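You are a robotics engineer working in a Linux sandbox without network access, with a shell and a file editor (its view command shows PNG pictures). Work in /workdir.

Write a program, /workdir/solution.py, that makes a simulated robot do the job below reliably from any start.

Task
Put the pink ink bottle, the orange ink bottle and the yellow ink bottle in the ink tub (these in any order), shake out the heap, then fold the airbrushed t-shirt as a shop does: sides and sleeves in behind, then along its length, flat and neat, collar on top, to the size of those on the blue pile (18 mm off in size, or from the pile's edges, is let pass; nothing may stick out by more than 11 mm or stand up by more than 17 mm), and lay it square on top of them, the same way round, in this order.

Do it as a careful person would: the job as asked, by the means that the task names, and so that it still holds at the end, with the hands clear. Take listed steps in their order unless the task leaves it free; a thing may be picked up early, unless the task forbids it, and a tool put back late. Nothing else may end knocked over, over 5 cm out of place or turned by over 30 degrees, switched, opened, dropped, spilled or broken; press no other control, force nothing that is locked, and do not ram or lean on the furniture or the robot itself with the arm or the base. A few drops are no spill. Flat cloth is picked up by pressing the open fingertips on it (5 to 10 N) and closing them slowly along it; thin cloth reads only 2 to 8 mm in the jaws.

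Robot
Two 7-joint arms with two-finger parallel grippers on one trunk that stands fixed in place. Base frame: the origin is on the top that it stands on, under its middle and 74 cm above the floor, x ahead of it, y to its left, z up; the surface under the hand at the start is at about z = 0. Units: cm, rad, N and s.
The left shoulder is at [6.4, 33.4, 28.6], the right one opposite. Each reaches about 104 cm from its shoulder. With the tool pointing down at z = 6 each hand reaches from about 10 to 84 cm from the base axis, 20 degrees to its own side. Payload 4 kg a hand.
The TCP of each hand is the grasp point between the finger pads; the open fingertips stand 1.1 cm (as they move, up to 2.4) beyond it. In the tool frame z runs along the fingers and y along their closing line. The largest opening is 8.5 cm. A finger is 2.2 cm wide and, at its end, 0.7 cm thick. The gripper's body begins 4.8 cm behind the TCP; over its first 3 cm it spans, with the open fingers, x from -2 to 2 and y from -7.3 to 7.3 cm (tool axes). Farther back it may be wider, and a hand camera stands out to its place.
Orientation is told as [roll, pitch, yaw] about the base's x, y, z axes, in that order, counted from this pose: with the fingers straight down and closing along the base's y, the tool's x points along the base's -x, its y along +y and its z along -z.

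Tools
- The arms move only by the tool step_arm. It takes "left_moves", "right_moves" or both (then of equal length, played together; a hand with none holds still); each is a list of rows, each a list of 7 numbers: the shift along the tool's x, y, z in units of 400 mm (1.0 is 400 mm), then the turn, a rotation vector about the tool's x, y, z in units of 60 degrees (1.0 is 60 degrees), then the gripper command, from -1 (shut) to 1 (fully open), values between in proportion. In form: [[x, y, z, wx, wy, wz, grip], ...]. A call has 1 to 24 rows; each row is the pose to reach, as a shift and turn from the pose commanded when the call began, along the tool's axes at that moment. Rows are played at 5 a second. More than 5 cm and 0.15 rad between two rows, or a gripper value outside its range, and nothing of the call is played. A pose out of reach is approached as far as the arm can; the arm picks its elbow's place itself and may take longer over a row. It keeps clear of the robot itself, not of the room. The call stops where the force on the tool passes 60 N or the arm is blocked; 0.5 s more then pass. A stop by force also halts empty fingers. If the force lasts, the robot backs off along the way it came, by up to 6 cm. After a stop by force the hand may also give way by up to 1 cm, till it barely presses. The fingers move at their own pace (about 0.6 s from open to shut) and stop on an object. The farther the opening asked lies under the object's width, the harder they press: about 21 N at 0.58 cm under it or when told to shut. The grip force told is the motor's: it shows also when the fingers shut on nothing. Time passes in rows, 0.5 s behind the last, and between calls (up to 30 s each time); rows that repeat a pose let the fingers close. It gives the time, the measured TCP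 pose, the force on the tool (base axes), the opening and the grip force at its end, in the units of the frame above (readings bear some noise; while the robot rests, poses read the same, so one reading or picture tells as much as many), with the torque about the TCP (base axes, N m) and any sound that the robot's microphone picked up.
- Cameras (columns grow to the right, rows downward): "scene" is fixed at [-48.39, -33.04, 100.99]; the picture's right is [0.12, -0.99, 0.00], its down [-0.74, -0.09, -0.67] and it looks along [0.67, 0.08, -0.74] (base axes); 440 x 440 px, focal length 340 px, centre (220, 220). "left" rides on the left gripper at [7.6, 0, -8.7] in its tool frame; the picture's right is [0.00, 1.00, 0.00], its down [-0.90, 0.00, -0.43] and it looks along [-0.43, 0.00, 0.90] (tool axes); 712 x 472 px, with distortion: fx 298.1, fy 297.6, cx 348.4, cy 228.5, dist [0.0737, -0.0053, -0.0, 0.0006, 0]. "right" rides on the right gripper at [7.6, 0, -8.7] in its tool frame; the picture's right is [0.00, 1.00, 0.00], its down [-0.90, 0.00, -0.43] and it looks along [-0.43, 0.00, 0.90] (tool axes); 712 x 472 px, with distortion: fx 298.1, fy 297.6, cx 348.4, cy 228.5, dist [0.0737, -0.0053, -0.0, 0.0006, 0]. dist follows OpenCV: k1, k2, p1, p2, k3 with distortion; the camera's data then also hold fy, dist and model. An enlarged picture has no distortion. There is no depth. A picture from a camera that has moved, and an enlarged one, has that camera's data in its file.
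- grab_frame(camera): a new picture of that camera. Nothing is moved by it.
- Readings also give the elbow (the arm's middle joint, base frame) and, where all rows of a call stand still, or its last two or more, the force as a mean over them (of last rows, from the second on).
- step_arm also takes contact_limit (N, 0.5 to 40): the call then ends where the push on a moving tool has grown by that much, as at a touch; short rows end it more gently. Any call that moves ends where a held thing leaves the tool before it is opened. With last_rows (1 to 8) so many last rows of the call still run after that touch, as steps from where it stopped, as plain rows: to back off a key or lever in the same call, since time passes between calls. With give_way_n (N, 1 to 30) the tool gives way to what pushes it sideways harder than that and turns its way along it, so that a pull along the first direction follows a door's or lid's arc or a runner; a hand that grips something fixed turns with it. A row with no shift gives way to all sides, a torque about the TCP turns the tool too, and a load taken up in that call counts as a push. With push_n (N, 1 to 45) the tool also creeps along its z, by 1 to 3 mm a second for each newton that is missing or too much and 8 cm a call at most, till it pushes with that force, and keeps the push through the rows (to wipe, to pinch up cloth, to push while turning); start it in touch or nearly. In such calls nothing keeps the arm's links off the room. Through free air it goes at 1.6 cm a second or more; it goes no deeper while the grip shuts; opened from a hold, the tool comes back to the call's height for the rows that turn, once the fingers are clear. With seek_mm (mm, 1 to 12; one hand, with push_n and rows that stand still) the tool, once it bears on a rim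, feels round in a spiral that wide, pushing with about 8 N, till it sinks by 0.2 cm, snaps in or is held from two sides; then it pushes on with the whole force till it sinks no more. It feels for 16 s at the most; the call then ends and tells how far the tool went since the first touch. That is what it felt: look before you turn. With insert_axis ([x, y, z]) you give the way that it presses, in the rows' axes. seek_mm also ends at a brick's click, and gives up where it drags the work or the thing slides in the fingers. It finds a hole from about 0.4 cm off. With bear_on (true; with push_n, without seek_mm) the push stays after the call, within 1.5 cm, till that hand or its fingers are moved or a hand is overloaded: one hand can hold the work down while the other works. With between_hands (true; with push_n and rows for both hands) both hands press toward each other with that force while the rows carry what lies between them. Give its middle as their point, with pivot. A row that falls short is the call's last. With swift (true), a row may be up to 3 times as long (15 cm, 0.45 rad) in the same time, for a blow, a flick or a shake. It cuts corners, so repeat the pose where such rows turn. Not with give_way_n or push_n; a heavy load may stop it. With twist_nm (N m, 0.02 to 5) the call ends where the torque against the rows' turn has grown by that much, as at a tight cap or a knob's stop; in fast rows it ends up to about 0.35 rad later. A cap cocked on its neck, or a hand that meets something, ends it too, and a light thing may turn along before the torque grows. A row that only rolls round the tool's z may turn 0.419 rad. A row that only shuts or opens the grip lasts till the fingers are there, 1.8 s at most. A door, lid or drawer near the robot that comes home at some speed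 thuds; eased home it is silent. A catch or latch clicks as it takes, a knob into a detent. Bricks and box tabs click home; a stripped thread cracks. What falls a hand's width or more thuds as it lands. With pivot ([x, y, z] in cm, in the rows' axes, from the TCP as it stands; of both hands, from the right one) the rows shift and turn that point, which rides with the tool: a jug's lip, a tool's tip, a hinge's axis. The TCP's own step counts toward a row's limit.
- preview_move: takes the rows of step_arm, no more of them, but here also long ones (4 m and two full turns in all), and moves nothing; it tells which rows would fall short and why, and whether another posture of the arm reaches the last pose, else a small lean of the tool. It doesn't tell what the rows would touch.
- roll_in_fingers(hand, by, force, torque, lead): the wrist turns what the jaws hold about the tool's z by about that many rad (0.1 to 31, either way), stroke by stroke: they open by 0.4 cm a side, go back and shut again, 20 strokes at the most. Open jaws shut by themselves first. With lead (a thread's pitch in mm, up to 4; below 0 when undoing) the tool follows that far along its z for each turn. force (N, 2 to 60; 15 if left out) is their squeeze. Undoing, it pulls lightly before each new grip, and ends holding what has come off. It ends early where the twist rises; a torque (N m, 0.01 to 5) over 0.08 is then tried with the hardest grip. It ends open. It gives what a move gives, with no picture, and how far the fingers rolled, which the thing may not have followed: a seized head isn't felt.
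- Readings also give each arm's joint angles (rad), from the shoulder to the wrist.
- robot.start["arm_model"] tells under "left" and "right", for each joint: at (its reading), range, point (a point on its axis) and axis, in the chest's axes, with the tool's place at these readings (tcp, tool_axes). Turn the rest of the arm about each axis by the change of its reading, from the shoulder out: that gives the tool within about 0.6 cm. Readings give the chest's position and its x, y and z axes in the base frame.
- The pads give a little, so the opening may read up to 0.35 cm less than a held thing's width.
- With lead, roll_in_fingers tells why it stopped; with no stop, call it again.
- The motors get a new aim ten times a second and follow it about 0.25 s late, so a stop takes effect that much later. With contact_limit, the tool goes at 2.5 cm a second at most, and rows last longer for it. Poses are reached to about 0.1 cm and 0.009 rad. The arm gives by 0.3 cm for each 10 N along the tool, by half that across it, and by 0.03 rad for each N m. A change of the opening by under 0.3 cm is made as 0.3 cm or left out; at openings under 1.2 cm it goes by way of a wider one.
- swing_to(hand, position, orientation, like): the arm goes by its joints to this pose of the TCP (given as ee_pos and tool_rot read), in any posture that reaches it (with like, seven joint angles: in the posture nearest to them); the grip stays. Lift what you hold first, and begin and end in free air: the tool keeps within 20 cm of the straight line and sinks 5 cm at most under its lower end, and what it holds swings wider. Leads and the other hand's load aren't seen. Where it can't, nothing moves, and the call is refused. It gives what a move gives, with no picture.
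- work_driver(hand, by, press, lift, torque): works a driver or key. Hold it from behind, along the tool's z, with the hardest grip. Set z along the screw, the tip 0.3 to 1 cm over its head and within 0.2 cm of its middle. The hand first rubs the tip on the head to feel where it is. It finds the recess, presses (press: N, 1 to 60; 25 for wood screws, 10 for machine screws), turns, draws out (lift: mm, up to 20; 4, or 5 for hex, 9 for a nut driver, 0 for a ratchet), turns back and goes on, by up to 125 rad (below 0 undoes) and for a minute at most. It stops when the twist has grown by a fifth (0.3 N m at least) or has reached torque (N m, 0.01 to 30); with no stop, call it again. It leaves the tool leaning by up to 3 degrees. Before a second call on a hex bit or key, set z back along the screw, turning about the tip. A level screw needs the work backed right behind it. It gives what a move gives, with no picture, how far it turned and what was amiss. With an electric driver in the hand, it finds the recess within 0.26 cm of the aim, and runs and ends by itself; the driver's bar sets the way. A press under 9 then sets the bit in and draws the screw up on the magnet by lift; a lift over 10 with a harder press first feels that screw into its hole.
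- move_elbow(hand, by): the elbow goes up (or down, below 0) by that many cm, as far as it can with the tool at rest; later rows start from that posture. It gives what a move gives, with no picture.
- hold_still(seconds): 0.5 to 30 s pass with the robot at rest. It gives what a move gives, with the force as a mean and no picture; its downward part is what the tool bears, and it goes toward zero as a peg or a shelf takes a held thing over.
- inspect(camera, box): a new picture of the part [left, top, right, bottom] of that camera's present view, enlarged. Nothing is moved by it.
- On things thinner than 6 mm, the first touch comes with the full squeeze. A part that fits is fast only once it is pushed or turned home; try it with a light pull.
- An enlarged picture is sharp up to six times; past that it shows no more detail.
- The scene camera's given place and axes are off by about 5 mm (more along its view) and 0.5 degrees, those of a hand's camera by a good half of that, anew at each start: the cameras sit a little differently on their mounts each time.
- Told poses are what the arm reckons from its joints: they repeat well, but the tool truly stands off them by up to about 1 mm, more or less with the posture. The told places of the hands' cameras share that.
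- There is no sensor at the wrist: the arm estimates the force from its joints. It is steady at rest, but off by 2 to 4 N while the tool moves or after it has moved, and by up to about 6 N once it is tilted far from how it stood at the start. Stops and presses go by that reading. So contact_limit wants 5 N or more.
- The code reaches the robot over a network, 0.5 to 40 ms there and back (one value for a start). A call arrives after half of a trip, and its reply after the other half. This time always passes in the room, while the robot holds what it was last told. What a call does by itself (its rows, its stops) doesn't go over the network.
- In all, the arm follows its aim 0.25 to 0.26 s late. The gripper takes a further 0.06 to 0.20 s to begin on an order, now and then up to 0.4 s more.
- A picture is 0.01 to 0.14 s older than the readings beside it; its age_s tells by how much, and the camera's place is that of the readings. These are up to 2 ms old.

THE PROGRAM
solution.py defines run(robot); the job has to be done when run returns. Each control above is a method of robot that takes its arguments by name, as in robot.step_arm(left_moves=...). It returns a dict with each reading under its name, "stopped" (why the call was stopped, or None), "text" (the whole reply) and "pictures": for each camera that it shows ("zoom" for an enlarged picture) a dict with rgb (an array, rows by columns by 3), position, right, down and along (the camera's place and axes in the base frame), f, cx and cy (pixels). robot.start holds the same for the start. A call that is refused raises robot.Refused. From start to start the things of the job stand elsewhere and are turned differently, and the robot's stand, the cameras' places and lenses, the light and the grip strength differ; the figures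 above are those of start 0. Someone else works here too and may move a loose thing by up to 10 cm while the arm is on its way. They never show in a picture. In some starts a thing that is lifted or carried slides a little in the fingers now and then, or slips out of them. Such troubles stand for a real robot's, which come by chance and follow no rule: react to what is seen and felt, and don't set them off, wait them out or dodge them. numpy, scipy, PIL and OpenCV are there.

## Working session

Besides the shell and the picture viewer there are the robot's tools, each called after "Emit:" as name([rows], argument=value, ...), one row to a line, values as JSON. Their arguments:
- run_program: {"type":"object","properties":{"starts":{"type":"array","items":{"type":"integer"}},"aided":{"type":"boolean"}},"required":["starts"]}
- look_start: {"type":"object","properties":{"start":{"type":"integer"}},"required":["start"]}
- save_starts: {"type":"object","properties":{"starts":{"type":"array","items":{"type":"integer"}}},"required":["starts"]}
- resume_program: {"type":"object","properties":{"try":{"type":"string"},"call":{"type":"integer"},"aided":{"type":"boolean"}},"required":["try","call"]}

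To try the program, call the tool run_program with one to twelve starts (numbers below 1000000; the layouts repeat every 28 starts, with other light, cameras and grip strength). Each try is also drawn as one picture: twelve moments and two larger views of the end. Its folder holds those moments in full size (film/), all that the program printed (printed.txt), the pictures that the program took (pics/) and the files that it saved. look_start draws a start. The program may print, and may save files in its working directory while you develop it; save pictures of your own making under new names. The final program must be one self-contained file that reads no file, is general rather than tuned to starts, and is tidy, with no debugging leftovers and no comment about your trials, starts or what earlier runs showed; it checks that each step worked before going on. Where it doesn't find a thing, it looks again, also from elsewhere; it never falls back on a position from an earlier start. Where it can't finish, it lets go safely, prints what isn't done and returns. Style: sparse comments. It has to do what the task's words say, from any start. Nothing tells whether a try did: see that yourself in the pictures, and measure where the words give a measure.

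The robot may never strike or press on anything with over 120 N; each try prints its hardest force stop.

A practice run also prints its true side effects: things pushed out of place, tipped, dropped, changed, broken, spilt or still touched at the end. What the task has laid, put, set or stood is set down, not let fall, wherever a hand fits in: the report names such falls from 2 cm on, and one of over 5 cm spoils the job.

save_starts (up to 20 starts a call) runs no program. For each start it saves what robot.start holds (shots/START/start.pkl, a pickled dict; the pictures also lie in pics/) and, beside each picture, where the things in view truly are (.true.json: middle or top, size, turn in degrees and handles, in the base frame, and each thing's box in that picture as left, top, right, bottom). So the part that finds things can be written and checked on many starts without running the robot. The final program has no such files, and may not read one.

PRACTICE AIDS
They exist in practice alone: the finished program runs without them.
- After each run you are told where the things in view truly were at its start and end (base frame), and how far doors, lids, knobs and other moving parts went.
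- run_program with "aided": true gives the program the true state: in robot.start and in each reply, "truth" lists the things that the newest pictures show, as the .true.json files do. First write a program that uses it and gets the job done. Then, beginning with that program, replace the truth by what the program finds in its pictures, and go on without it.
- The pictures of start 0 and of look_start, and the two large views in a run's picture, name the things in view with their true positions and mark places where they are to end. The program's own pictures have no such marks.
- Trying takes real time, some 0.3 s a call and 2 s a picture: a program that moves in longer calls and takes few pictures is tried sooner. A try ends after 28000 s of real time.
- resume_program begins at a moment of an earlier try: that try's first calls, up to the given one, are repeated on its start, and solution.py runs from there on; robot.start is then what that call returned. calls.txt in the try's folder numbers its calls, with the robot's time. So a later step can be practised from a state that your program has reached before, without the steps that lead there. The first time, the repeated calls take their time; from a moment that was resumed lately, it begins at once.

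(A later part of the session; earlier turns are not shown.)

View /tmp/a.png

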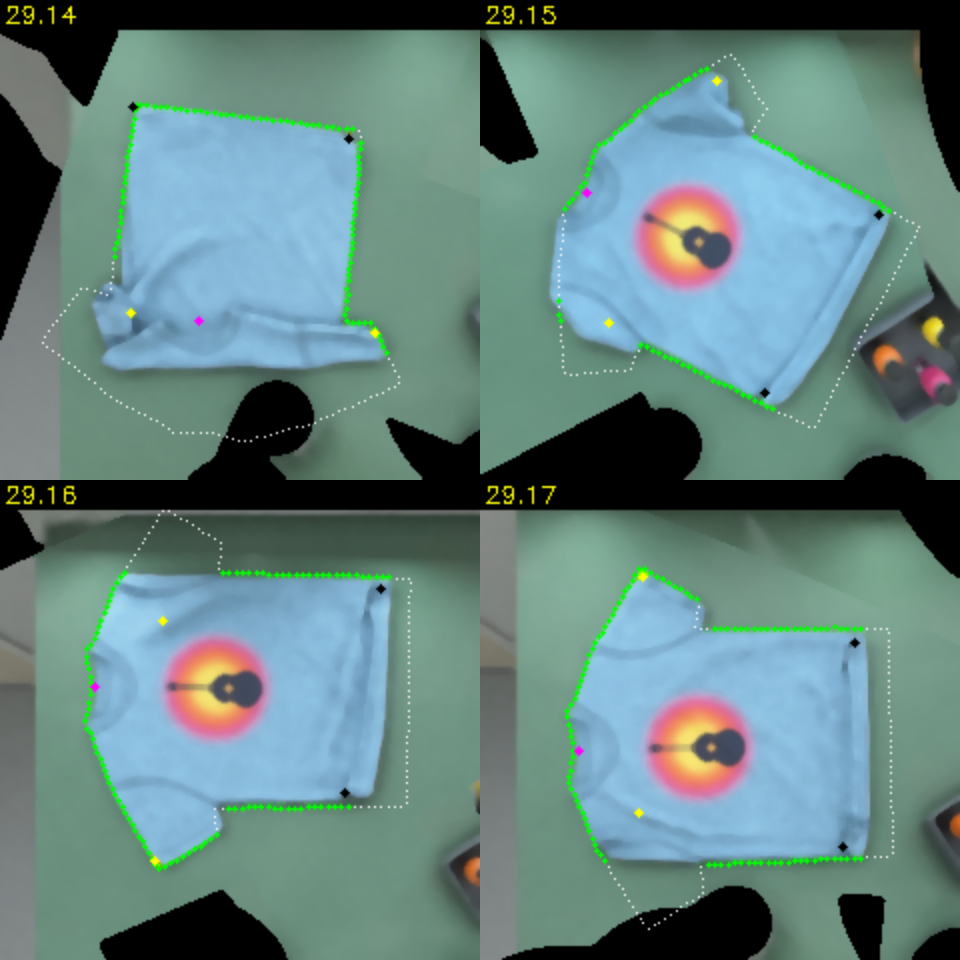

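```bash
cd /workdir; for s in 38 52 35; do echo "=== $s"; grep -n "LOOK\|did\|crease\|PRINT\|MEASURED\|PLACED\|turn over\|checkpoint\| top " runs/029_start$s/log.txt | sed -e "s/'own_corners'/oc/" | cut -c1-260; done; cat dev/show.py
```

```text
=== 38
73:## R=230 call 64 checkpoint bottles
265:## LOOK 2 call 69 R=782 area 337 score 28 print 0 frame [-0.53 97.19 -1.27] {oc: [[-11.9, 88.4, 0.2], [-6.8, 82.8, 0.1], [-7.0, 73.3, 0.8], [-13.3, 80.3, 1.3]], 'neck': [-7.0, 72.4, 0.4], 'lies_open': 0.19, 'top_z': 8.6, 'size': None}
281:## LOOK 3 call 84 R=1036 area 441 score 31 print 0 frame [20.48 18.42  1.42] {oc: [[27.4, 35.7, 0.2], [27.1, 30.0, 0.2], [24.3, 37.2, 0.1], [24.7, 44.0, 0.8]], 'neck': [20.3, 28.8, 0.2], 'lies_open': 0.23, 'top_z': 6.4, 'size': None}
282:## R=1036 call 84 did line
300:## LOOK 4 call 99 R=1293 area 751 score 35 print 0 frame [55.28 10.98  1.99] {oc: [[33.2, 40.1, 1.9], [37.1, 55.3, 0.2], [27.7, 53.0, 1.3], [44.8, 3.8, 1.0]], 'neck': [40.1, 30.0, 1.9], 'lies_open': 0.39, 'top_z': 4.4, 'size': None}
301:## R=1293 call 99 did line
319:## LOOK 5 call 113 R=1533 area 1058 score 62 print 0 frame [-3.97 58.61 -0.62] {oc: [[32.9, 50.7, 1.2], [9.2, 71.3, 0.7], [41.6, 58.4, 1.0], [15.8, 16.2, 1.2]], 'neck': [32.7, 31.3, 0.2], 'lies_open': 0.57, 'top_z': 3.2, 'size': None}
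320:## R=1533 call 113 did chord
344:## LOOK 6 call 128 R=1834 area 1427 score 75 print 111 frame [21.94 -9.49  4.83] {oc: [[37.2, -7.9, 0.3], [11.0, -10.9, 3.1], [26.3, -44.1, 1.2], [53.3, -44.2, 0.5]], 'neck': [26.8, -55.8, 0.2], 'lies_open': 0.74, 'top_z': 3.2, 'size': None}
345:## R=1835 call 128 did side
371:## LOOK 7 call 146 R=2140 area 1544 score 99 print 0 frame [28.09 -9.67  4.72] {oc: [[17.2, -9.6, 1.6], [41.6, -10.3, 0.2], [54.5, -47.4, 0.5], [26.6, -47.3, 1.0]], 'neck': [27.9, -56.4, 0.2], 'lies_open': 0.81, 'top_z': 2.4, 'size': None}
372:## R=2140 call 146 did side
395:## LOOK 8 call 162 R=2460 area 1536 score 95 print 144 frame [26.46 -8.28 -1.57] {oc: [[41.6, -9.0, 0.2], [16.4, -11.1, 0.7], [25.7, -47.5, 1.0], [53.2, -45.0, 0.1]], 'neck': [26.7, -55.2, 0.2], 'lies_open': 0.8, 'top_z': 2.7, 'size': None}
396:## R=2460 call 162 did side
398:## R=2461 call 162 crease lay 2.9709064564240544 [ 17.5  -33.5    2.97] [-41.   39.5] {'left': array([ 37.27, -10.63,   2.22,  -1.57,  -0.  ,   0.  ,   4.  ]), 'right': array([ 37.44, -51.43,   2.22,  -1.57,  -0.  ,   0.  ,   4.  ])}
414:## LOOK 9 call 177 R=2728 area 1332 score 96 print 0 frame [ 28.89 -13.21  -1.79] {oc: [[23.9, -12.3, 0.8], [41.7, -16.8, 0.2], [46.5, -54.1, 0.1], [28.4, -52.4, 1.1]], 'neck': [20.2, -59.0, 0.2], 'lies_open': 0.7, 'top_z': 3.3, 'size': None}
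415:## R=2728 call 177 crease -1 [ 0.07 -1.53] True 0.7699931 0.9547389 4.0
416:## R=2728 call 177 turn over {'left': array([ 44.14, -18.58,   2.27,  -1.75,   0.  ,   0.  ,   3.6 ]), 'right': array([ 45.58, -51.56,   2.27,  -1.75,   0.  ,   0.  ,   3.6 ])} {'left': array([ 34.43, -16.84,   3.5 ,  -1.75,  -0.  ,   0.  ,   0.  ]), 'righ
429:## LOOK 10 call 189 R=2873 area 919 score 55 print 0 frame [ 12.65 -58.62   1.38] {oc: [[24.4, -12.4, 0.8], [35.8, -15.8, 1.2], [18.6, -48.2, 2.9], [28.1, -52.3, 1.5]], 'neck': [20.2, -59.0, 0.2], 'lies_open': 0.49, 'top_z': 3.7, 'size': None}
430:## MEASURED 189 [ 24.76 -37.5   -1.77] [47.61 19.58] taper -1.0680139372822217 out 0.8412972335070101 true None 3.7
432:## R=2874 call 189 turn over {'right': array([ 37.07, -16.85,   2.56,  -0.2 ,  -0.24,  -0.03,   4.  ]), 'left': array([ 21.66, -13.24,   2.52,  -0.2 ,   0.13,  -0.1 ,   4.  ])} {'right': array([ 28.7 , -60.06,   4.  ,  -0.2 ,  -0.29,   0.34,   0.  ]), 'lef
451:## LOOK 12 call 207 R=3094 area 474 score 41 print 0 frame [ 32.1  -46.96   3.  ] {oc: [[13.6, -61.8, 1.5], [27.4, -62.9, 0.5], [17.7, -49.3, 1.3], [28.1, -52.6, 1.0]], 'neck': [20.4, -59.5, 0.2], 'lies_open': 0.26, 'top_z': 6.1, 'size': None}
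452:## MEASURED 207 [ 21.52 -51.39  -1.77] [24.54 19.93] taper 1.7295955882352876 out 1.0065407058242393 true None 6.1
472:## LOOK 15 call 222 R=3276 area 457 score 41 print 0 frame [ 28.97 -30.07  -0.04] {oc: [[52.9, -44.4, 1.4], [51.5, -30.6, 0.2], [39.9, -41.8, 1.2], [41.4, -31.3, 0.7]], 'neck': [49.5, -37.9, 0.2], 'lies_open': 0.26, 'top_z': 5.9, 'size': None}
473:## MEASURED 222 [ 40.89 -38.16  -0.04] [24.04 19.66] taper 1.1887254901960826 out 0.6010129127967865 true None 5.9
475:## R=3278 call 222 checkpoint staged [ 40.89 -38.16  -0.04]
499:## R=3354 call 242 checkpoint pile brought [38.77 32.91  3.04] [ 40.89 -38.16  -0.04] [27.63 80.39  2.91] ('left', 'right')
514:## R=3684 call 255 checkpoint laid
520:## PLACED top 7.7 size None corners [-10.09  -7.73  10.56  -9.32  12.55   9.74  -8.94   8.88] own [11.95  6.5  11.43 -5.66  3.51  3.76  3.96 -6.44 11.63 -0.94] [2.1, 3.7, 5.3, 6.0, 5.1]
521:## R=3703 call 259 top [-0.52  0.43] 0.034291717991321136 [ 3.2  -1.52] 0.5910262451636736
554:## PLACED top 7.7 size None corners [-10.96  -7.43   9.71  -8.46  11.19  10.65 -10.27   9.2 ] own [10.68  7.39 10.48 -4.77  2.32  4.42  3.04 -5.75 10.55 -0.05] [2.1, 3.7, 5.3, 6.0, 5.1]
555:## R=3832 call 290 top [ 0.58 -0.13] 0.007006440595525909 [ 0.27 -0.37] 3.522309220238659
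572:## LOOK 22 call 306 R=4133 area 674 score 40 print 63 frame [ 57.49 -65.24  -3.96] {oc: [[36.6, -23.9, 0.2], [52.5, -22.4, 0.4], [26.4, -30.0, 0.6], [22.5, -43.4, 2.0]], 'neck': [21.5, -51.2, 0.2], 'lies_open': 0.36, 'top_z': 4.6, 'size': None}
576:## LOOK 23 call 309 R=4139 area 676 score 40 print 64 frame [ 57.27 -65.21  -3.96] {oc: [[36.6, -23.9, 0.2], [52.5, -22.4, 0.4], [26.4, -30.0, 0.6], [22.5, -43.4, 2.0]], 'neck': [21.5, -51.2, 0.2], 'lies_open': 0.36, 'top_z': 4.6, 'size': None}
590:## PRINT call 320 Starting the fold again: the shirt does not lie neatly on the pile
594:## LOOK 26 call 323 R=4182 area 676 score 41 print 63 frame [ 57.28 -65.23  -3.97] {oc: [[36.6, -23.9, 0.2], [52.5, -22.4, 0.4], [26.4, -30.0, 0.6], [22.5, -43.4, 2.0]], 'neck': [21.5, -51.2, 0.2], 'lies_open': 0.36, 'top_z': 4.6, 'size': None}
608:## LOOK 27 call 336 R=4418 area 791 score 34 print 55 frame [ 79.86 -17.58  -3.07] {oc: [[33.2, -39.4, 1.0], [48.0, -45.1, 0.2], [34.5, -23.5, 0.1], [38.0, -12.5, 0.8]], 'neck': [39.5, -1.5, 0.2], 'lies_open': 0.43, 'top_z': 4.0, 'size': None}
609:## R=4418 call 336 did line
630:## LOOK 28 call 353 R=4687 area 822 score 36 print 53 frame [  1.96 -55.23   1.15] {oc: [[31.0, -49.3, 0.4], [20.3, -58.6, 0.2], [40.3, -32.8, 0.7], [26.5, -18.9, 0.5]], 'neck': [20.8, -12.6, 0.2], 'lies_open': 0.44, 'top_z': 3.9, 'size': None}
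631:## R=4687 call 353 did chord
653:## LOOK 29 call 371 R=5041 area 1379 score 53 print 0 frame [  9.9  -59.06   0.72] {oc: [[29.2, -65.2, 0.4], [17.1, -49.8, 4.0], [23.6, -17.1, 1.9], [52.6, -45.5, 0.2]], 'neck': [42.6, -24.6, 0.2], 'lies_open': 0.72, 'top_z': 4.0, 'size': None}
654:## R=5041 call 371 did chord
668:## PRINT call 381 Looking at the shirt again: stopped in row 12 (left hand): the held thing left the tool; the commanded pose is now the measured one
680:## LOOK 30 call 392 R=5358 area 261 score 23 print 0 frame [ 12.67 -61.3   -0.32] {oc: [[55.6, -55.7, -11.0], [50.2, -66.1, 0.1], [49.0, -49.9, 0.1], [56.1, -61.0, 5.5]], 'neck': [58.2, -54.3, -0.2], 'lies_open': 0.14, 'top_z': 8.9, 'size': None}
697:## LOOK 31 call 406 R=5614 area 646 score 43 print 0 frame [  0.18 -42.83   0.22] {oc: [[40.4, -37.0, 1.8], [27.1, -19.6, 1.3], [31.5, -31.5, 0.2], [41.7, -54.1, 1.0]], 'neck': [40.2, -36.0, 0.6], 'lies_open': 0.34, 'top_z': 4.8, 'size': None}
698:## R=5614 call 406 did line
719:## LOOK 32 call 423 R=5855 area 1041 score 82 print 0 frame [ -1.62 -15.64  -0.6 ] {oc: [[37.9, -29.4, 0.4], [18.4, -16.4, 0.2], [44.7, -16.0, 0.7], [15.9, -57.5, 1.0]], 'neck': [37.7, -41.6, 0.4], 'lies_open': 0.55, 'top_z': 3.4, 'size': None}
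720:## R=5855 call 423 did chord
743:## LOOK 33 call 439 R=6111 area 1169 score 68 print 28 frame [ 12.02 -34.07   0.11] {oc: [[40.9, -19.2, 2.7], [17.5, -14.4, 0.9], [25.8, -43.5, 0.6], [52.6, -38.3, 0.1]], 'neck': [26.7, -50.3, 0.2], 'lies_open': 0.61, 'top_z': 4.8, 'size': None}
744:## R=6111 call 439 did side
772:## LOOK 34 call 457 R=6302 area 1257 score 65 print 0 frame [ 49.85 -43.23  -3.2 ] {oc: [[50.3, -26.2, 0.8], [43.4, -54.0, 0.1], [16.1, -51.1, 0.1], [23.1, -19.9, 0.2]], 'neck': [19.2, -47.7, 0.8], 'lies_open': 0.67, 'top_z': 3.5, 'size': None}
773:## R=6302 call 457 did chord
802:## LOOK 35 call 476 R=6525 area 1449 score 70 print 140 frame [ 29.1  -56.69   1.37] {oc: [[20.9, -52.8, 2.2], [45.9, -59.1, 1.5], [53.5, -28.5, 0.1], [20.3, -17.4, 2.1]], 'neck': [37.9, -19.0, 0.4], 'lies_open': 0.77, 'top_z': 3.5, 'size': None}
803:## R=6525 call 476 did chord
830:## LOOK 36 call 492 R=6753 area 1193 score 87 print 144 frame [ -1.01 -51.7    0.65] {oc: [[30.0, -43.8, 0.4], [9.2, -63.5, 2.2], [44.6, -49.0, 0.4], [15.7, -15.7, 1.7]], 'neck': [37.6, -23.7, 0.2], 'lies_open': 0.63, 'top_z': 2.8, 'size': None}
831:## R=6753 call 492 did chord
855:## LOOK 37 call 508 R=6909 area 1498 score 96 print 0 frame [ 27.84 -54.87  -4.62] {oc: [[44.1, -52.6, 0.2], [15.9, -56.6, 2.6], [26.5, -19.4, 0.7], [51.2, -14.7, 0.5]], 'neck': [23.4, -9.2, 0.2], 'lies_open': 0.79, 'top_z': 3.0, 'size': None}
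856:## R=6909 call 508 did side
873:## LOOK 38 call 522 R=7033 area 704 score 38 print 100 frame [55.28 -7.28 -2.04] {oc: [[39.0, -26.4, 1.2], [41.5, 0.0, 0.3], [36.3, -38.1, 1.7], [42.6, -48.5, 0.1]], 'neck': [29.1, -43.2, 0.6], 'lies_open': 0.36, 'top_z': 4.6, 'size': None}
874:## R=7033 call 522 did line
=== 52
82:## R=250 call 73 checkpoint bottles
118:## LOOK 2 call 84 R=610 area 320 score 26 print 0 frame [73.02 38.78 -3.43] {oc: [[43.8, 68.4, 0.2], [41.0, 61.3, 0.1], [32.4, 57.2, 0.8], [35.9, 66.1, 1.3]], 'neck': [31.6, 56.9, 0.4], 'lies_open': 0.19, 'top_z': 8.6, 'size': None}
146:## LOOK 3 call 111 R=944 area 635 score 45 print 0 frame [45.72 50.29 -1.45] {oc: [[39.0, 14.8, 0.2], [33.7, 13.7, 0.1], [32.3, 42.1, 0.1], [47.7, 37.7, 0.1]], 'neck': [29.4, 46.8, 0.2], 'lies_open': 0.35, 'top_z': 4.5, 'size': None}
147:## R=944 call 111 did line
183:## LOOK 4 call 144 R=1230 area 717 score 38 print 0 frame [28.61  6.6   1.35] {oc: [[37.0, 46.8, 0.2], [47.7, 46.9, 0.4], [31.8, 27.9, 0.8], [39.0, 24.5, 4.4]], 'neck': [41.8, 5.2, 1.3], 'lies_open': 0.39, 'top_z': 4.5, 'size': None}
184:## R=1230 call 144 did line
224:## LOOK 5 call 180 R=1704 area 698 score 40 print 0 frame [ 1.12 38.48 -0.6 ] {oc: [[32.9, 35.0, 0.2], [30.1, 39.8, 0.5], [40.9, 12.4, 1.0], [24.1, 8.9, 0.1]], 'neck': [18.8, -2.1, 0.3], 'lies_open': 0.38, 'top_z': 3.9, 'size': None}
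225:## R=1704 call 180 did chord
254:## LOOK 6 call 205 R=2129 area 1327 score 63 print 75 frame [22.13 55.97 -1.21] {oc: [[41.7, 50.0, 0.3], [24.9, 46.7, 0.2], [10.6, 10.9, 2.1], [56.2, 25.2, 0.8]], 'neck': [35.0, 8.4, 1.6], 'lies_open': 0.72, 'top_z': 3.3, 'size': None}
255:## R=2129 call 205 did chord
297:## LOOK 7 call 238 R=2562 area 1019 score 97 print 24 frame [54.04 -5.    2.18] {oc: [[40.8, -13.8, 0.8], [65.6, 6.8, 0.2], [49.1, 35.6, 0.2], [17.7, 13.0, 0.1]], 'neck': [25.3, 33.5, 0.9], 'lies_open': 0.88, 'top_z': 3.5, 'size': None}
298:## R=2562 call 238 did collar
324:## LOOK 8 call 259 R=2957 area 1631 score 123 print 77 frame [18.11 -2.58  0.71] {oc: [[7.4, 10.7, 1.4], [29.5, -15.6, 0.2], [64.5, 1.8, 0.4], [42.6, 22.6, 0.3]], 'neck': [53.9, 28.3, 0.5], 'lies_open': 0.87, 'top_z': 2.5, 'size': None}
325:## R=2957 call 259 did side
327:## R=2958 call 259 crease lay 6.972128065410302 [19.2  34.6   3.06] [-41.   39.5] {'right': array([26.69, -9.43,  2.22,  0.71, -0.  , -0.  ,  4.  ]), 'left': array([58.22, 17.85,  2.22,  0.71, -0.  , -0.  ,  4.  ])}
343:## LOOK 9 call 274 R=3296 area 1389 score 101 print 0 frame [27.06 11.29  1.56] {oc: [[43.3, 10.8, 0.2], [21.7, 11.9, 1.6], [33.7, 49.9, 1.2], [51.4, 47.0, 2.6]], 'neck': [27.2, 58.8, 0.2], 'lies_open': 0.75, 'top_z': 2.9, 'size': None}
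344:## R=3296 call 274 crease 1 [ 1.09 -0.71] True 0.9543335 0.954861 0.0
345:## R=3297 call 274 turn over {'right': array([43.37, 12.51,  2.27,  1.52, -0.  , -0.  ,  3.6 ]), 'left': array([52.63, 46.8 ,  2.27,  1.52, -0.  , -0.  ,  3.6 ])} {'right': array([30.75, 13.15,  3.5 ,  1.52, -0.  , -0.  ,  0.  ]), 'left': array([25.3 , 48.
362:## LOOK 10 call 290 R=3454 area 758 score 47 print 0 frame [34.92 59.   -1.55] {oc: [[29.0, 12.2, 1.2], [22.0, 11.9, 1.6], [33.7, 49.8, 1.2], [23.5, 48.3, 1.6]], 'neck': [27.2, 58.8, 0.2], 'lies_open': 0.54, 'top_z': 2.5, 'size': None}
363:## MEASURED 290 [25.03 37.42  1.57] [42.32 15.52] taper -4.33796167247387 out 5.409521896047495 true None 2.5
364:## PRINT call 290 Starting the fold again: the fold is not neat
368:## LOOK 12 call 293 R=3461 area 910 score 50 print 0 frame [34.58 59.19 -1.56] {oc: [[29.0, 12.2, 1.2], [22.0, 11.9, 1.6], [33.7, 49.8, 1.2], [23.5, 48.3, 1.6]], 'neck': [27.2, 58.8, 0.2], 'lies_open': 0.54, 'top_z': 2.5, 'size': None}
400:## LOOK 13 call 324 R=3855 area 719 score 47 print 0 frame [ 2.92 12.99  0.42] {oc: [[25.1, 43.8, 0.5], [26.5, 50.4, 1.5], [44.0, 35.6, 2.0], [41.2, 16.0, 1.3]], 'neck': [45.4, 8.4, 0.5], 'lies_open': 0.39, 'top_z': 4.5, 'size': None}
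401:## R=3855 call 324 did line
433:## LOOK 14 call 352 R=4210 area 722 score 64 print 0 frame [34.93 39.88  4.1 ] {oc: [[47.7, 29.5, 0.6], [23.9, 47.5, 1.4], [41.8, 18.9, 1.8], [34.8, -5.0, 0.8]], 'neck': [22.3, -2.1, 1.5], 'lies_open': 0.55, 'top_z': 3.2, 'size': None}
434:## R=4210 call 352 did chord
466:## LOOK 15 call 375 R=4519 area 1685 score 115 print 0 frame [27.11 51.14 -1.49] {oc: [[19.9, 46.0, 2.5], [43.4, 51.4, 1.0], [56.0, 15.5, 0.4], [8.6, 10.2, 2.0]], 'neck': [29.8, 3.9, 0.2], 'lies_open': 0.9, 'top_z': 3.1, 'size': None}
467:## R=4520 call 375 did sleeve
495:## LOOK 16 call 398 R=4791 area 170 score 34 print 0 frame [-20.26  47.64  -0.58] {oc: [[49.2, 49.0, 0.2], [20.3, 50.6, 1.5], [27.2, 12.9, 0.7], [55.9, 10.5, 0.7]], 'neck': [28.4, 4.6, 0.3], 'lies_open': 0.83, 'top_z': 2.5, 'size': None}
496:## R=4791 call 398 did side
501:## PRINT call 400 Looking at the shirt again: the shirt has been moved
511:## LOOK 17 call 409 R=4816 area 873 score 61 print 34 frame [35.49 50.56 -1.59] {oc: [[49.2, 49.0, 0.2], [20.3, 50.6, 1.5], [27.2, 12.9, 0.7], [55.9, 10.5, 0.7]], 'neck': [28.4, 4.6, 0.3], 'lies_open': 0.83, 'top_z': 2.5, 'size': None}
546:## LOOK 18 call 436 R=5282 area 1442 score 97 print 89 frame [34.51 49.65  4.36] {oc: [[49.8, 44.1, 0.2], [20.8, 53.6, 1.3], [18.7, 14.8, 1.7], [45.6, 4.9, 0.9]], 'neck': [17.5, 6.7, 0.3], 'lies_open': 0.78, 'top_z': 3.1, 'size': None}
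547:## R=5282 call 436 did side
576:## LOOK 19 call 457 R=5607 area 1260 score 133 print 9 frame [58.51 23.4   3.95] {oc: [[71.2, 11.0, 0.7], [47.7, 33.3, 0.9], [13.8, 13.6, 1.0], [37.9, -10.0, 0.5]], 'neck': [26.6, -11.8, 0.2], 'lies_open': 0.9, 'top_z': 1.9, 'size': None}
577:## R=5608 call 457 did side
600:## LOOK 20 call 475 R=5865 area 1684 score 124 print 49 frame [54.99 -4.14  2.35] {oc: [[42.1, -16.9, 0.2], [66.2, 7.7, 0.8], [45.8, 34.7, 0.6], [17.8, 11.8, 0.1]], 'neck': [21.1, 28.4, 0.2], 'lies_open': 0.9, 'top_z': 2.8, 'size': None}
601:## R=5865 call 475 did collar
627:## LOOK 21 call 498 R=6034 area 761 score 57 print 19 frame [6.27 8.89 0.57] {oc: [[39.0, 30.1, 0.2], [23.0, 51.3, 1.1], [49.6, 23.9, 0.9], [51.8, 2.8, 0.8]], 'neck': [50.6, 20.9, 0.2], 'lies_open': 0.43, 'top_z': 3.4, 'size': None}
628:## R=6035 call 498 did line
665:## LOOK 22 call 526 R=6332 area 641 score 41 print 32 frame [58.08 22.24  3.91] {oc: [[50.9, 6.6, 0.2], [62.2, 14.4, 0.2], [37.8, -4.8, 1.7], [40.6, -5.0, 0.1]], 'neck': [42.4, -9.0, 0.6], 'lies_open': 0.35, 'top_z': 4.9, 'size': None}
666:## R=6332 call 526 did collar
677:## PRINT call 534 Looking at the shirt again: stopped in row 12 (left hand): the held thing left the tool; the commanded pose is now the measured one
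683:## LOOK 23 call 539 R=6463 area 457 score 36 print 0 frame [68.19 19.29  4.07] {oc: [[60.4, 25.0, 1.7], [57.5, 27.7, 4.3], [57.0, 24.4, 0.1], [44.5, -0.3, 0.4]], 'neck': [54.6, 8.5, 0.2], 'lies_open': 0.27, 'top_z': 9.9, 'size': None}
706:## LOOK 24 call 559 R=6661 area 672 score 36 print 59 frame [-4.22 -3.58 -0.02] {oc: [[46.6, -4.3, 3.6], [33.0, -26.7, 1.7], [44.4, -6.8, 4.1], [42.0, 9.2, 0.5]], 'neck': [40.0, 7.4, 2.0], 'lies_open': 0.36, 'top_z': 6.4, 'size': None}
707:## R=6661 call 559 did line
728:## PRINT call 576 Looking at the shirt again: stopped in row 10 (right hand): the held thing left the tool; the commanded pose is now the measured one
738:## LOOK 25 call 585 R=6978 area 121 score 23 print 0 frame [91.08 65.38 -2.16] {oc: [[71.9, 32.6, 4.4], [57.5, 43.8, 3.3], [67.2, 34.8, 4.4], [69.5, 41.2, 7.5]], 'neck': [67.5, 34.2, 11.3], 'lies_open': 0.16, 'top_z': 13.0, 'size': None}
757:## LOOK 26 call 601 R=7213 area 538 score 49 print 26 frame [ 3.29 10.32 -0.58] {oc: [[42.0, 0.5, 0.2], [31.0, -10.0, 1.2], [38.9, -9.5, 0.1], [47.1, 12.6, 0.1]], 'neck': [45.2, 3.7, 1.5], 'lies_open': 0.29, 'top_z': 5.5, 'size': None}
758:## R=7213 call 601 did line
=== 35
74:## R=223 call 65 checkpoint bottles
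103:## LOOK 2 call 72 R=569 area 336 score 27 print 0 frame [76.46 34.03 -4.28] {oc: [[50.7, 68.2, 0.2], [48.7, 60.9, 0.1], [40.6, 55.9, 0.8], [43.1, 65.0, 1.3]], 'neck': [39.8, 55.4, 0.4], 'lies_open': 0.19, 'top_z': 8.6, 'size': None}
127:## LOOK 3 call 95 R=897 area 684 score 39 print 0 frame [46.01 54.6   4.18] {oc: [[50.5, 51.5, 1.9], [45.1, 41.9, 0.2], [32.8, 12.9, 1.8], [35.7, 37.3, 1.4]], 'neck': [30.5, 13.6, 0.6], 'lies_open': 0.36, 'top_z': 4.9, 'size': None}
128:## R=897 call 95 did line
152:## LOOK 4 call 115 R=1206 area 763 score 53 print 0 frame [46.45 40.15  3.48] {oc: [[38.9, 53.7, 1.4], [50.0, 24.7, 0.2], [18.2, 9.7, 2.6], [38.1, 21.1, 0.1]], 'neck': [18.1, 7.0, 1.0], 'lies_open': 0.41, 'top_z': 4.4, 'size': None}
153:## R=1206 call 115 did chord
194:## LOOK 5 call 152 R=1647 area 1662 score 104 print 129 frame [27.   -2.46  0.65] {oc: [[17.0, 9.9, 0.2], [36.8, -13.4, 1.1], [68.1, 4.9, 0.1], [47.4, 29.2, 0.1]], 'neck': [66.4, 22.4, 0.2], 'lies_open': 0.86, 'top_z': 2.9, 'size': None}
195:## R=1647 call 152 did chord
221:## LOOK 6 call 171 R=2008 area 1597 score 110 print 130 frame [27.14 -6.34  0.56] {oc: [[18.3, 6.4, 0.4], [37.9, -18.6, 0.8], [62.5, 9.0, 0.1], [44.1, 33.5, 0.6]], 'neck': [67.6, 17.5, 0.2], 'lies_open': 0.85, 'top_z': 2.7, 'size': None}
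222:## R=2008 call 171 did side
224:## R=2010 call 171 crease lay 11.176789772708178 [54.8  -5.39  5.32] [-41.   39.5] {'right': array([22.76,  3.66,  2.22,  0.56, -0.  , -0.  ,  4.  ]), 'left': array([58.19, 25.84,  2.22,  0.56, -0.  , -0.  ,  4.  ])}
244:## LOOK 7 call 190 R=2272 area 1466 score 94 print 0 frame [30.7  -9.92  0.61] {oc: [[34.7, -16.9, 0.4], [22.8, 2.3, 0.4], [47.2, 32.4, 0.4], [60.8, 13.6, 1.3]], 'neck': [69.3, 16.7, 0.2], 'lies_open': 0.78, 'top_z': 2.0, 'size': None}
245:## R=2273 call 190 crease -1 [1.38 1.53] False 0.8162396 0.9823768 8.0
246:## R=2275 call 190 crease lay 8.531907792606848 [56.21 -3.98  5.32] [-41.   39.5] {'right': array([ 39.07, -18.09,   2.35,   0.6 ,  -0.03,   0.04,   4.  ]), 'left': array([71.81,  5.13,  2.52,  0.48,  0.24,  0.18,  4.  ])}
267:## LOOK 8 call 210 R=2548 area 1506 score 90 print 0 frame [31.7  -7.88  0.6 ] {oc: [[36.9, -17.0, 0.6], [23.2, 4.5, 0.4], [48.4, 34.5, 1.1], [62.9, 13.8, 1.2]], 'neck': [71.0, 17.4, 0.2], 'lies_open': 0.8, 'top_z': 2.1, 'size': None}
268:## R=2548 call 210 crease -1 [2.33 2.42] False 0.49630374 0.99289787 4.0
269:## R=2550 call 210 crease lay 8.34753569993794 [56.21 -3.98  5.32] [-41.   39.5] {'right': array([ 40.76, -17.23,   2.35,   0.6 ,  -0.03,   0.04,   4.  ]), 'left': array([73.51,  6.  ,  2.52,  0.35,  0.26,  0.15,  4.  ])}
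290:## LOOK 9 call 230 R=2792 area 1526 score 90 print 0 frame [31.21 -6.79  0.58] {oc: [[37.7, -17.8, 0.8], [22.8, 5.7, 0.4], [48.7, 35.4, 1.2], [62.7, 13.5, 1.2]], 'neck': [70.9, 17.6, 0.2], 'lies_open': 0.81, 'top_z': 2.1, 'size': None}
291:## R=2792 call 230 crease -1 [3.11 2.49] False 0.5125093 0.99502903 8.0
292:## PRINT call 230 Starting the fold again: the first fold is crooked
296:## LOOK 10 call 233 R=2798 area 1534 score 99 print 0 frame [31.22 -6.72  0.58] {oc: [[37.7, -17.8, 0.8], [22.8, 5.7, 0.4], [48.7, 35.4, 1.2], [62.7, 13.5, 1.2]], 'neck': [70.9, 17.6, 0.2], 'lies_open': 0.81, 'top_z': 2.1, 'size': None}
323:## LOOK 11 call 251 R=3141 area 1743 score 124 print 0 frame [26.26 -4.76  0.83] {oc: [[36.2, -6.3, 0.2], [14.3, 4.7, 0.2], [31.4, 39.9, 1.1], [70.4, 4.0, 0.9]], 'neck': [57.4, 28.7, 0.2], 'lies_open': 0.92, 'top_z': 3.5, 'size': None}
324:## R=3141 call 251 did sleeve
352:## LOOK 12 call 274 R=3504 area 1599 score 108 print 136 frame [27.44 -6.5   0.57] {oc: [[19.2, 6.0, 0.2], [36.3, -15.4, 1.2], [60.0, 11.6, 0.9], [44.7, 34.0, 0.9]], 'neck': [67.5, 17.6, 0.2], 'lies_open': 0.85, 'top_z': 2.3, 'size': None}
353:## R=3504 call 274 did side
355:## R=3505 call 274 crease lay 11.248234698576635 [54.8  -5.39  5.32] [-41.   39.5] {'right': array([23.15,  3.57,  2.22,  0.57, -0.  , -0.  ,  4.  ]), 'left': array([58.55, 26.17,  2.22,  0.57, -0.  , -0.  ,  4.  ])}
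374:## LOOK 13 call 292 R=3789 area 1484 score 102 print 0 frame [29.96 -8.75  0.58] {oc: [[34.1, -16.3, 0.7], [22.5, 2.4, 0.2], [46.0, 32.3, 0.1], [61.0, 13.4, 1.4]], 'neck': [69.2, 16.5, 0.2], 'lies_open': 0.78, 'top_z': 2.4, 'size': None}
375:## R=3789 call 292 crease -1 [2.43 2.05] True 0.7927552 0.99294704 0.0
376:## R=3790 call 292 turn over {'right': array([22.99,  5.42,  2.27,  0.59, -0.  , -0.  ,  3.6 ]), 'left': array([45.27, 31.76,  2.27,  0.59, -0.  , -0.  ,  3.6 ])} {'right': array([30.57, -5.86,  3.5 ,  0.59, -0.  , -0.  ,  0.  ]), 'left': array([63.38,  4.
395:## LOOK 14 call 310 R=3912 area 1016 score 58 print 0 frame [ 34.   -16.53   0.56] {oc: [[34.0, -16.2, 0.7], [28.4, -6.2, 1.0], [64.2, 4.0, 2.1], [61.0, 13.3, 1.2]], 'neck': [69.2, 16.5, 0.2], 'lies_open': 0.54, 'top_z': 3.4, 'size': None}
396:## MEASURED 310 [51.01  2.22  0.58] [48.54 21.22] taper -1.5192160278745668 out 0.8881992869205195 true None 3.4
398:## R=3913 call 310 turn over {'left': array([26.18, -3.49,  2.56, -1.24,  0.14, -0.19,  4.  ]), 'right': array([ 35.8 , -17.68,   2.41,  -0.99,   0.06,   0.04,   4.  ])} {'left': array([64.71, 21.64,  4.  , -1.24,  0.25, -0.3 ,  0.  ]), 'right': array([73.
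417:## LOOK 16 call 328 R=4050 area 504 score 44 print 0 frame [48.12  8.81  0.57] {oc: [[75.9, 10.8, 1.0], [68.7, 20.4, 0.3], [64.7, 4.1, 1.4], [61.0, 13.4, 1.1]], 'neck': [69.3, 16.5, 0.2], 'lies_open': 0.27, 'top_z': 4.8, 'size': None}
418:## MEASURED 328 [61.95  9.69  0.55] [24.19 21.49] taper 0.838051470588242 out 0.3326942764736369 true None 4.8
437:## LOOK 19 call 342 R=4174 area 498 score 44 print 0 frame [40.71 12.6  -0.9 ] {oc: [[45.3, -14.7, 1.0], [54.0, -6.4, 0.3], [37.3, -4.3, 1.2], [46.3, 0.2, 0.7]], 'neck': [50.2, -7.6, 0.2], 'lies_open': 0.27, 'top_z': 4.7, 'size': None}
438:## MEASURED 342 [42.85 -1.16 -0.91] [24.1  21.19] taper 0.4636029411764647 out 0.2644984728827051 true None 4.7
440:## R=4176 call 342 checkpoint staged [42.85 -1.16 -0.91]
455:## R=4210 call 354 checkpoint pile brought [65.29 22.71  2.68] [42.85 -1.16 -0.91] [73.59 38.16  2.39] ('left', 'right')
467:## R=4431 call 364 checkpoint laid
472:## PLACED top 7.6 size None corners [-10.19   9.43 -11.44  -9.78  12.34  -8.96   9.42  12.68] own [11.12  8.93 10.34 -4.7   0.86  5.3   3.37 -3.64 11.23 -3.25] [4.3, 5.1, 5.1, 6.3, 4.6]
473:## R=4437 call 367 top [-0.83 -0.14] -0.06105053070592348 [0.36 0.99] 0.8623477931113577
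485:## PLACED top 7.7 size None corners [-10.03   9.6  -11.3   -9.65  12.35  -8.98   9.56  12.45] own [11.23  8.8  10.27 -4.76  0.77  5.74  3.68 -3.56 11.1  -3.32] [4.3, 5.0, 5.0, 6.3, 4.4]
486:## R=4514 call 376 top [-0.28 -0.18] -0.015530620117726546 [0.06 1.06] 0.8730092851807587
487:## R=4514 call 376 checkpoint squared
491:## PLACED top 7.7 size None corners [-10.02   9.63 -11.26  -9.62  12.39  -8.9    9.56  12.52] own [11.23  8.88 10.31 -4.69  0.78  5.79  3.71 -3.51 11.13 -3.25] [4.3, 5.0, 5.0, 6.3, 4.4]
501:## PLACED top 7.6 size None corners [-10.06   9.05 -11.28 -10.27  12.54  -9.28   9.43  12.18] own [11.2   8.47 10.44 -5.18  0.71  5.27  3.71 -4.06 11.3  -3.66] [4.3, 5.0, 5.0, 6.3, 4.5]
513:## PRINT call 395 Done.
import sys,glob,cv2,numpy as np
d=sys.argv[1]; H=int(sys.argv[2]) if len(sys.argv)>2 else 400; skip=sys.argv[3].split(',') if len(sys.argv)>3 else ['look']
fs=[f for f in sorted(glob.glob(f'/workdir/runs/{d}/x*.png')) if not any(k in f for k in skip)]
rows=[[]]; W=1700
for f in fs:
    i=cv2.imread(f); i=cv2.resize(i,(int(i.shape[1]*H/i.shape[0]),H),interpolation=cv2.INTER_AREA); cv2.putText(i,f.split('/')[-1][1:-4],(2,H-6),0,.5,(0,255,255),1)
    if sum(x.shape[1] for x in rows[-1])+i.shape[1]>W: rows.append([])
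    rows[-1].append(i)
rows=[np.hstack(r) for r in rows]; w=max(r.shape[1] for r in rows)
cv2.imwrite('/tmp/a.png',np.vstack([np.pad(r,((0,0),(0,w-r.shape[1]),(0,0))) for r in rows]))
```

```bash
cd /workdir/dev; python show.py 029_start52 260 pile,folded; cp /tmp/a.png /tmp/a52.png; cat ../src/p2*
```

```text
# ---------------------------------------------------------------- pictures

INKS = {'pink': (175, 228), 'orange': (250, 295), 'yellow': (295, 328)}  # hue, degrees


class View:
    """A picture with its camera; colours are told relative to the green of the bench."""

    def __init__(self, picture, hand=None, bench_colour=None):
        self.rgb = np.asarray(picture['rgb'])
        self.position = np.array(picture['position'], float)
        self.axes = np.array([picture[k] for k in ('right', 'down', 'along')], float)
        self.focal = np.array([picture['f'], picture.get('fy') or picture['f']])
        self.centre = np.array([picture['cx'], picture['cy']])
        self.dist = np.zeros(5) if picture.get('dist') is None else np.array(picture['dist'], float)
        self.hand, self.hiders = hand, np.zeros((0, 4))
        smooth = cv2.GaussianBlur(self.rgb.astype(np.float32), (0, 0), .8)
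        red, green, blue = np.moveaxis(smooth, -1, 0)
        clipped = (blue > 247) & (blue > green - 5) & (green > red + 9)
        blue[clipped] = np.maximum(blue, 1.85 * green - .85 * red)[clipped]
        log = np.log(smooth + 6)
        self.light, self.glare = log.mean(-1), red > 246
        colour = np.stack([2 * log[..., 1] - log[..., 0] - log[..., 2], log[..., 2] - log[..., 0]], -1)
        self.bench_colour = self._bench_colour(colour, bench_colour)
        self.green, self.blue = np.moveaxis(colour - self.bench_colour, -1, 0)
        # Overexposed orange has the hue of yellow, but less green in it than the bench has.
        self.pale_orange = self.glare & (green < .92 * np.median(np.append(green[self.bench()], 0)))

    def _bench_colour(self, colour, known):
        colour = colour[::3, ::3][self.light[::3, ::3] > 3.9]
        estimate = known
        if known is None:
            greenish = colour[(colour[:, 0] > .24) & (np.abs(colour[:, 1] - .08) < .28)]
            estimate = np.median(greenish, 0) if len(greenish) > 300 else np.array([.37, .08])
        for _ in range(3):
            near = colour[norm(colour - estimate) < .11]
            if len(near) > 800:
                estimate = np.median(near, 0)
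        return estimate

    def pixel(self, points):
        d = (np.asarray(points, float) - self.position) @ self.axes.T
        xy = d[..., :2] / np.maximum(d[..., 2:], 1e-3)
        r2 = np.minimum((xy ** 2).sum(-1, keepdims=True), 4)
        xy = xy * (1 + self.dist[0] * r2 + self.dist[1] * r2 ** 2)
        return np.clip(xy * self.focal + self.centre, -9999, 9999)

    def ray(self, pixels):
        seen = (np.asarray(pixels, float) - self.centre) / self.focal
        xy = seen
        for _ in range(8):
            r2 = (xy ** 2).sum(-1, keepdims=True)
            xy = seen / (1 + self.dist[0] * r2 + self.dist[1] * r2 ** 2)
        return unit(at_height(xy, 1.) @ self.axes)

    def ground(self, pixels, z=0.):
        ray = self.ray(pixels)
        return self.position[:2] + ray[..., :2] * (z - self.position[2]) / np.minimum(ray[..., 2:], -1e-3)

    def sample(self, layer, points):
        uv = self.pixel(points)
        return ndimage.map_coordinates(np.asarray(layer, np.float32), [uv[..., 1], uv[..., 0]], order=1)

    def sees(self, points):
        points = np.asarray(points, float)
        uv = self.pixel(points)
        seen = ((uv >= 1) & (uv <= np.array(self.rgb.shape[1::-1]) - 2)).all(-1)
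        d = points[seen] - self.position
        clear = past_fingers(d @ self.axes.T) if self.hand else np.ones(len(d), bool)
        length, rays = norm(d), unit(d)
        for *centre, radius in self.hiders:
            offset = np.array(centre) - self.position
            along = rays @ offset
            nearest = np.clip(along, 0, length)
            clear &= offset @ offset - nearest * (2 * along - nearest) > radius ** 2
        seen[seen] = clear
        return seen

    def behind(self, block, xy):
        """Whether the block stands on these points of the bench or hides them."""
        rise = np.linspace(0, block.height, 5 if block.height > 6 else 3) / self.position[2]
        return np.min([block.distance(xy + share * (self.position[:2] - xy)) for share in rise], 0) < .4

    def bench(self):
        return (np.abs(self.green) < .15) & (np.abs(self.blue) < .15)

    def shirt_blue(self):
        """From 0 on the bench to 1 on the shirts."""
        return np.clip((self.blue - .6 * self.green) / .42, 0, 1)

    def grey(self):
        return (np.abs(self.green + .35) < .19) & (np.abs(self.blue + .05) < .2)

    def inked(self, ink=None):
        """Where the picture is strongly pink, orange or yellow, or has one of these inks' hue."""
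        green, blue = self.green + .35, self.blue + .09
        if ink is None:
            return (np.hypot(green, blue) > np.where(self.glare, .28, .55)) & (blue < -.1) & (blue < -.8 * green)
        hue = np.minimum(np.degrees(np.arctan2(blue, green)) % 360, np.where(self.pale_orange, 290, 360))
        return (np.hypot(green, blue) > np.where(self.glare, .6, .85)) & (hue > INKS[ink][0]) & (hue < INKS[ink][1])

    def shirt(self):
        return np.maximum(self.shirt_blue(), self.inked())


def past_fingers(d):
    """Whether directions in a hand camera's axes pass the open gripper."""
    x, y = np.abs(d[..., 0]) / np.maximum(d[..., 2], 1e-3), d[..., 1] / np.maximum(d[..., 2], 1e-3)
    return (d[..., 2] > 0) & ((y < .12) | ((x < .29) & (y < .55)) | ((x > .7) & (y < .36)))


class Grid:
    """A top-down raster of part of the bench."""

    def __init__(self, points, border, cell):
        points = np.asarray(points, float).reshape(-1, 2)
        self.origin, self.cell = points.min(0) - border, cell
        rows, columns = np.ceil((np.ptp(points, axis=0) + 2 * border) / cell).astype(int)
        self.xy = self.origin + cell * product(range(rows), range(columns)).reshape(rows, columns, 2)

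    def sample(self, layer, xy, outside=0.):
        index = (np.asarray(xy, float)[..., :2] - self.origin) / self.cell
        flat = index.reshape(-1, 2).T
        return ndimage.map_coordinates(np.asarray(layer, np.float32), flat, order=1, cval=outside).reshape(index.shape[:-1])

    def disc(self, radius):
        size = 2 * int(round(radius / self.cell)) + 1
        return cv2.getStructuringElement(cv2.MORPH_ELLIPSE, (size, size))

    def opened(self, mask, radius):
        return cv2.morphologyEx(mask.astype(np.uint8), cv2.MORPH_OPEN, self.disc(radius)) > 0

    def closed(self, mask, radius):
        return cv2.morphologyEx(mask.astype(np.uint8), cv2.MORPH_CLOSE, self.disc(radius)) > 0

    def parts(self, mask, least):
        """The connected parts of at least that area, largest first."""
        labels, _ = ndimage.label(mask)
        areas = np.bincount(labels.ravel())[1:] * self.cell ** 2
        return [labels == i + 1 for i in np.argsort(-areas) if areas[i] >= least]

    def area(self, mask):
        return mask.sum() * self.cell ** 2

    def outline(self, mask):
        contours, _ = cv2.findContours(mask.astype(np.uint8), cv2.RETR_EXTERNAL, cv2.CHAIN_APPROX_NONE)
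        return self.origin + self.cell * max(contours, key=len)[:, 0, ::-1]

    def depth(self, mask):
        """Signed distance from the mask's edge, positive inside."""
        return self.cell * (ndimage.distance_transform_edt(mask) - ndimage.distance_transform_edt(~mask) + .5 - mask)


class Mosaic:
    """Views laid over a grid at height z; steep and near views count most, and blocks hide what is behind them."""

    def __init__(self, grid, views, z=0., blocks=()):
        points = at_height(grid.xy, z)
        self.parts, total = [], np.zeros(points.shape[:2])
        for view in views:
            seen = view.sees(points)
            for block in blocks:
                near = seen & (block.distance(grid.xy) < 1 + block.height * norm(view.position - points) / view.position[2])
                seen[near] = ~view.behind(block, grid.xy[near])
            d = view.position - points[seen]
            weight = (view.focal[0] / 5 / norm(d) * (d[:, 2] / norm(d)) ** 2) ** 4
            self.parts.append((view, seen, view.pixel(points[seen]).T[::-1], weight))
            total[seen] += weight
        self.seen, self.total = total > 0, np.maximum(total, 1e-12)

    def __call__(self, layer_of):
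        merged = np.zeros_like(self.total)
        for view, seen, pixels, weight in self.parts:
            merged[seen] += weight * ndimage.map_coordinates(np.asarray(layer_of(view), np.float32), pixels, order=1)
        return merged / self.total


def block_round(points, height):
    """The smallest rectangle round the points, its first axis the longer one."""
    centre, size, turn = cv2.minAreaRect(np.asarray(points, np.float32))
    if size[0] < size[1]:
        size, turn = size[::-1], turn + 90
    return Block([*centre, np.radians(turn)], size, height)


def find_bench(views):
    """The bench's top, and the long sides of it that may have a wall (a wall shades the top beside it)."""
    grid = Grid([[-110, -130], [130, 130]], 0, .5)
    parts = grid.parts(grid.opened(Mosaic(grid, views)(View.bench) > .5, 1.5), 300)
    if not parts:
        raise Failed('the bench is not in sight')
    bench = block_round(np.concatenate([grid.outline(part) for part in parts]), 0.)
    half, shade = bench.size / 2, {}
    for side in (-1, 1):
        along = np.arange(5 - half[0], half[0] - 5)
        rim, inner = (at_height(to_world(bench.frame, product(along, [side * (half[1] - inset)])), 0.) for inset in (2, 16))
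        darker = []
        for view in views:
            good = np.all([view.sees(p) & (view.sample(view.bench(), p) > .5) for p in (rim, inner)], 0)
            darker.extend((view.sample(view.light, inner) - view.sample(view.light, rim))[good])
        shade[side] = np.median(darker) if len(darker) > 10 else 0.
        if any(side * to_local(bench.frame, view.position)[1] > half[1] + 2 for view in views):
            shade[side] = -1.
    return bench, [side for side in shade if shade[side] > shade[-side] - .05]



def fit_rectangle(grid, evidence, size, height, free_size=False):
    """The rectangle that best parts the evidence (1 thing, -1 not, 0 unseen), and how well it does."""
    def weights(distance):
        return np.where(distance < -2, .3, -np.tanh(distance / .25) * (distance < 2))

    evidence, best = evidence.astype(np.float32), None
    patch = Grid([[0, 0]], grid.cell * np.ceil((norm(size) / 2 + 2) / grid.cell), grid.cell)
    for turn in np.arange(24) * np.pi / 24:
        kernel = weights(Block([0, 0, turn], size, 0).distance(patch.xy)).astype(np.float32)
        score = cv2.filter2D(evidence, -1, kernel, borderType=cv2.BORDER_CONSTANT)
        if best is None or score.max() > best[0]:
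            best = score.max(), [*grid.xy.reshape(-1, 2)[score.argmax()], turn]
    near = Block(best[1], size, 0).distance(grid.xy) < 5
    xy, evidence = grid.xy[near], evidence[near]

    def block(p):
        return Block(best[1] + p[:3] * [1, 1, .1], size + (p[3:] if free_size else 0), height)

    def misfit(p):
        w = weights(block(p).distance(xy))
        return -(w @ evidence) / np.abs(w).sum()

    count = 5 if free_size else 3
    simplex = np.vstack([np.zeros(count), .6 * np.eye(count)])
    fit = optimize.minimize(misfit, simplex[0], method='Nelder-Mead',
                            options={'initial_simplex': simplex, 'xatol': .04, 'fatol': 1e-3})
    return block(fit.x), -fit.fun
```

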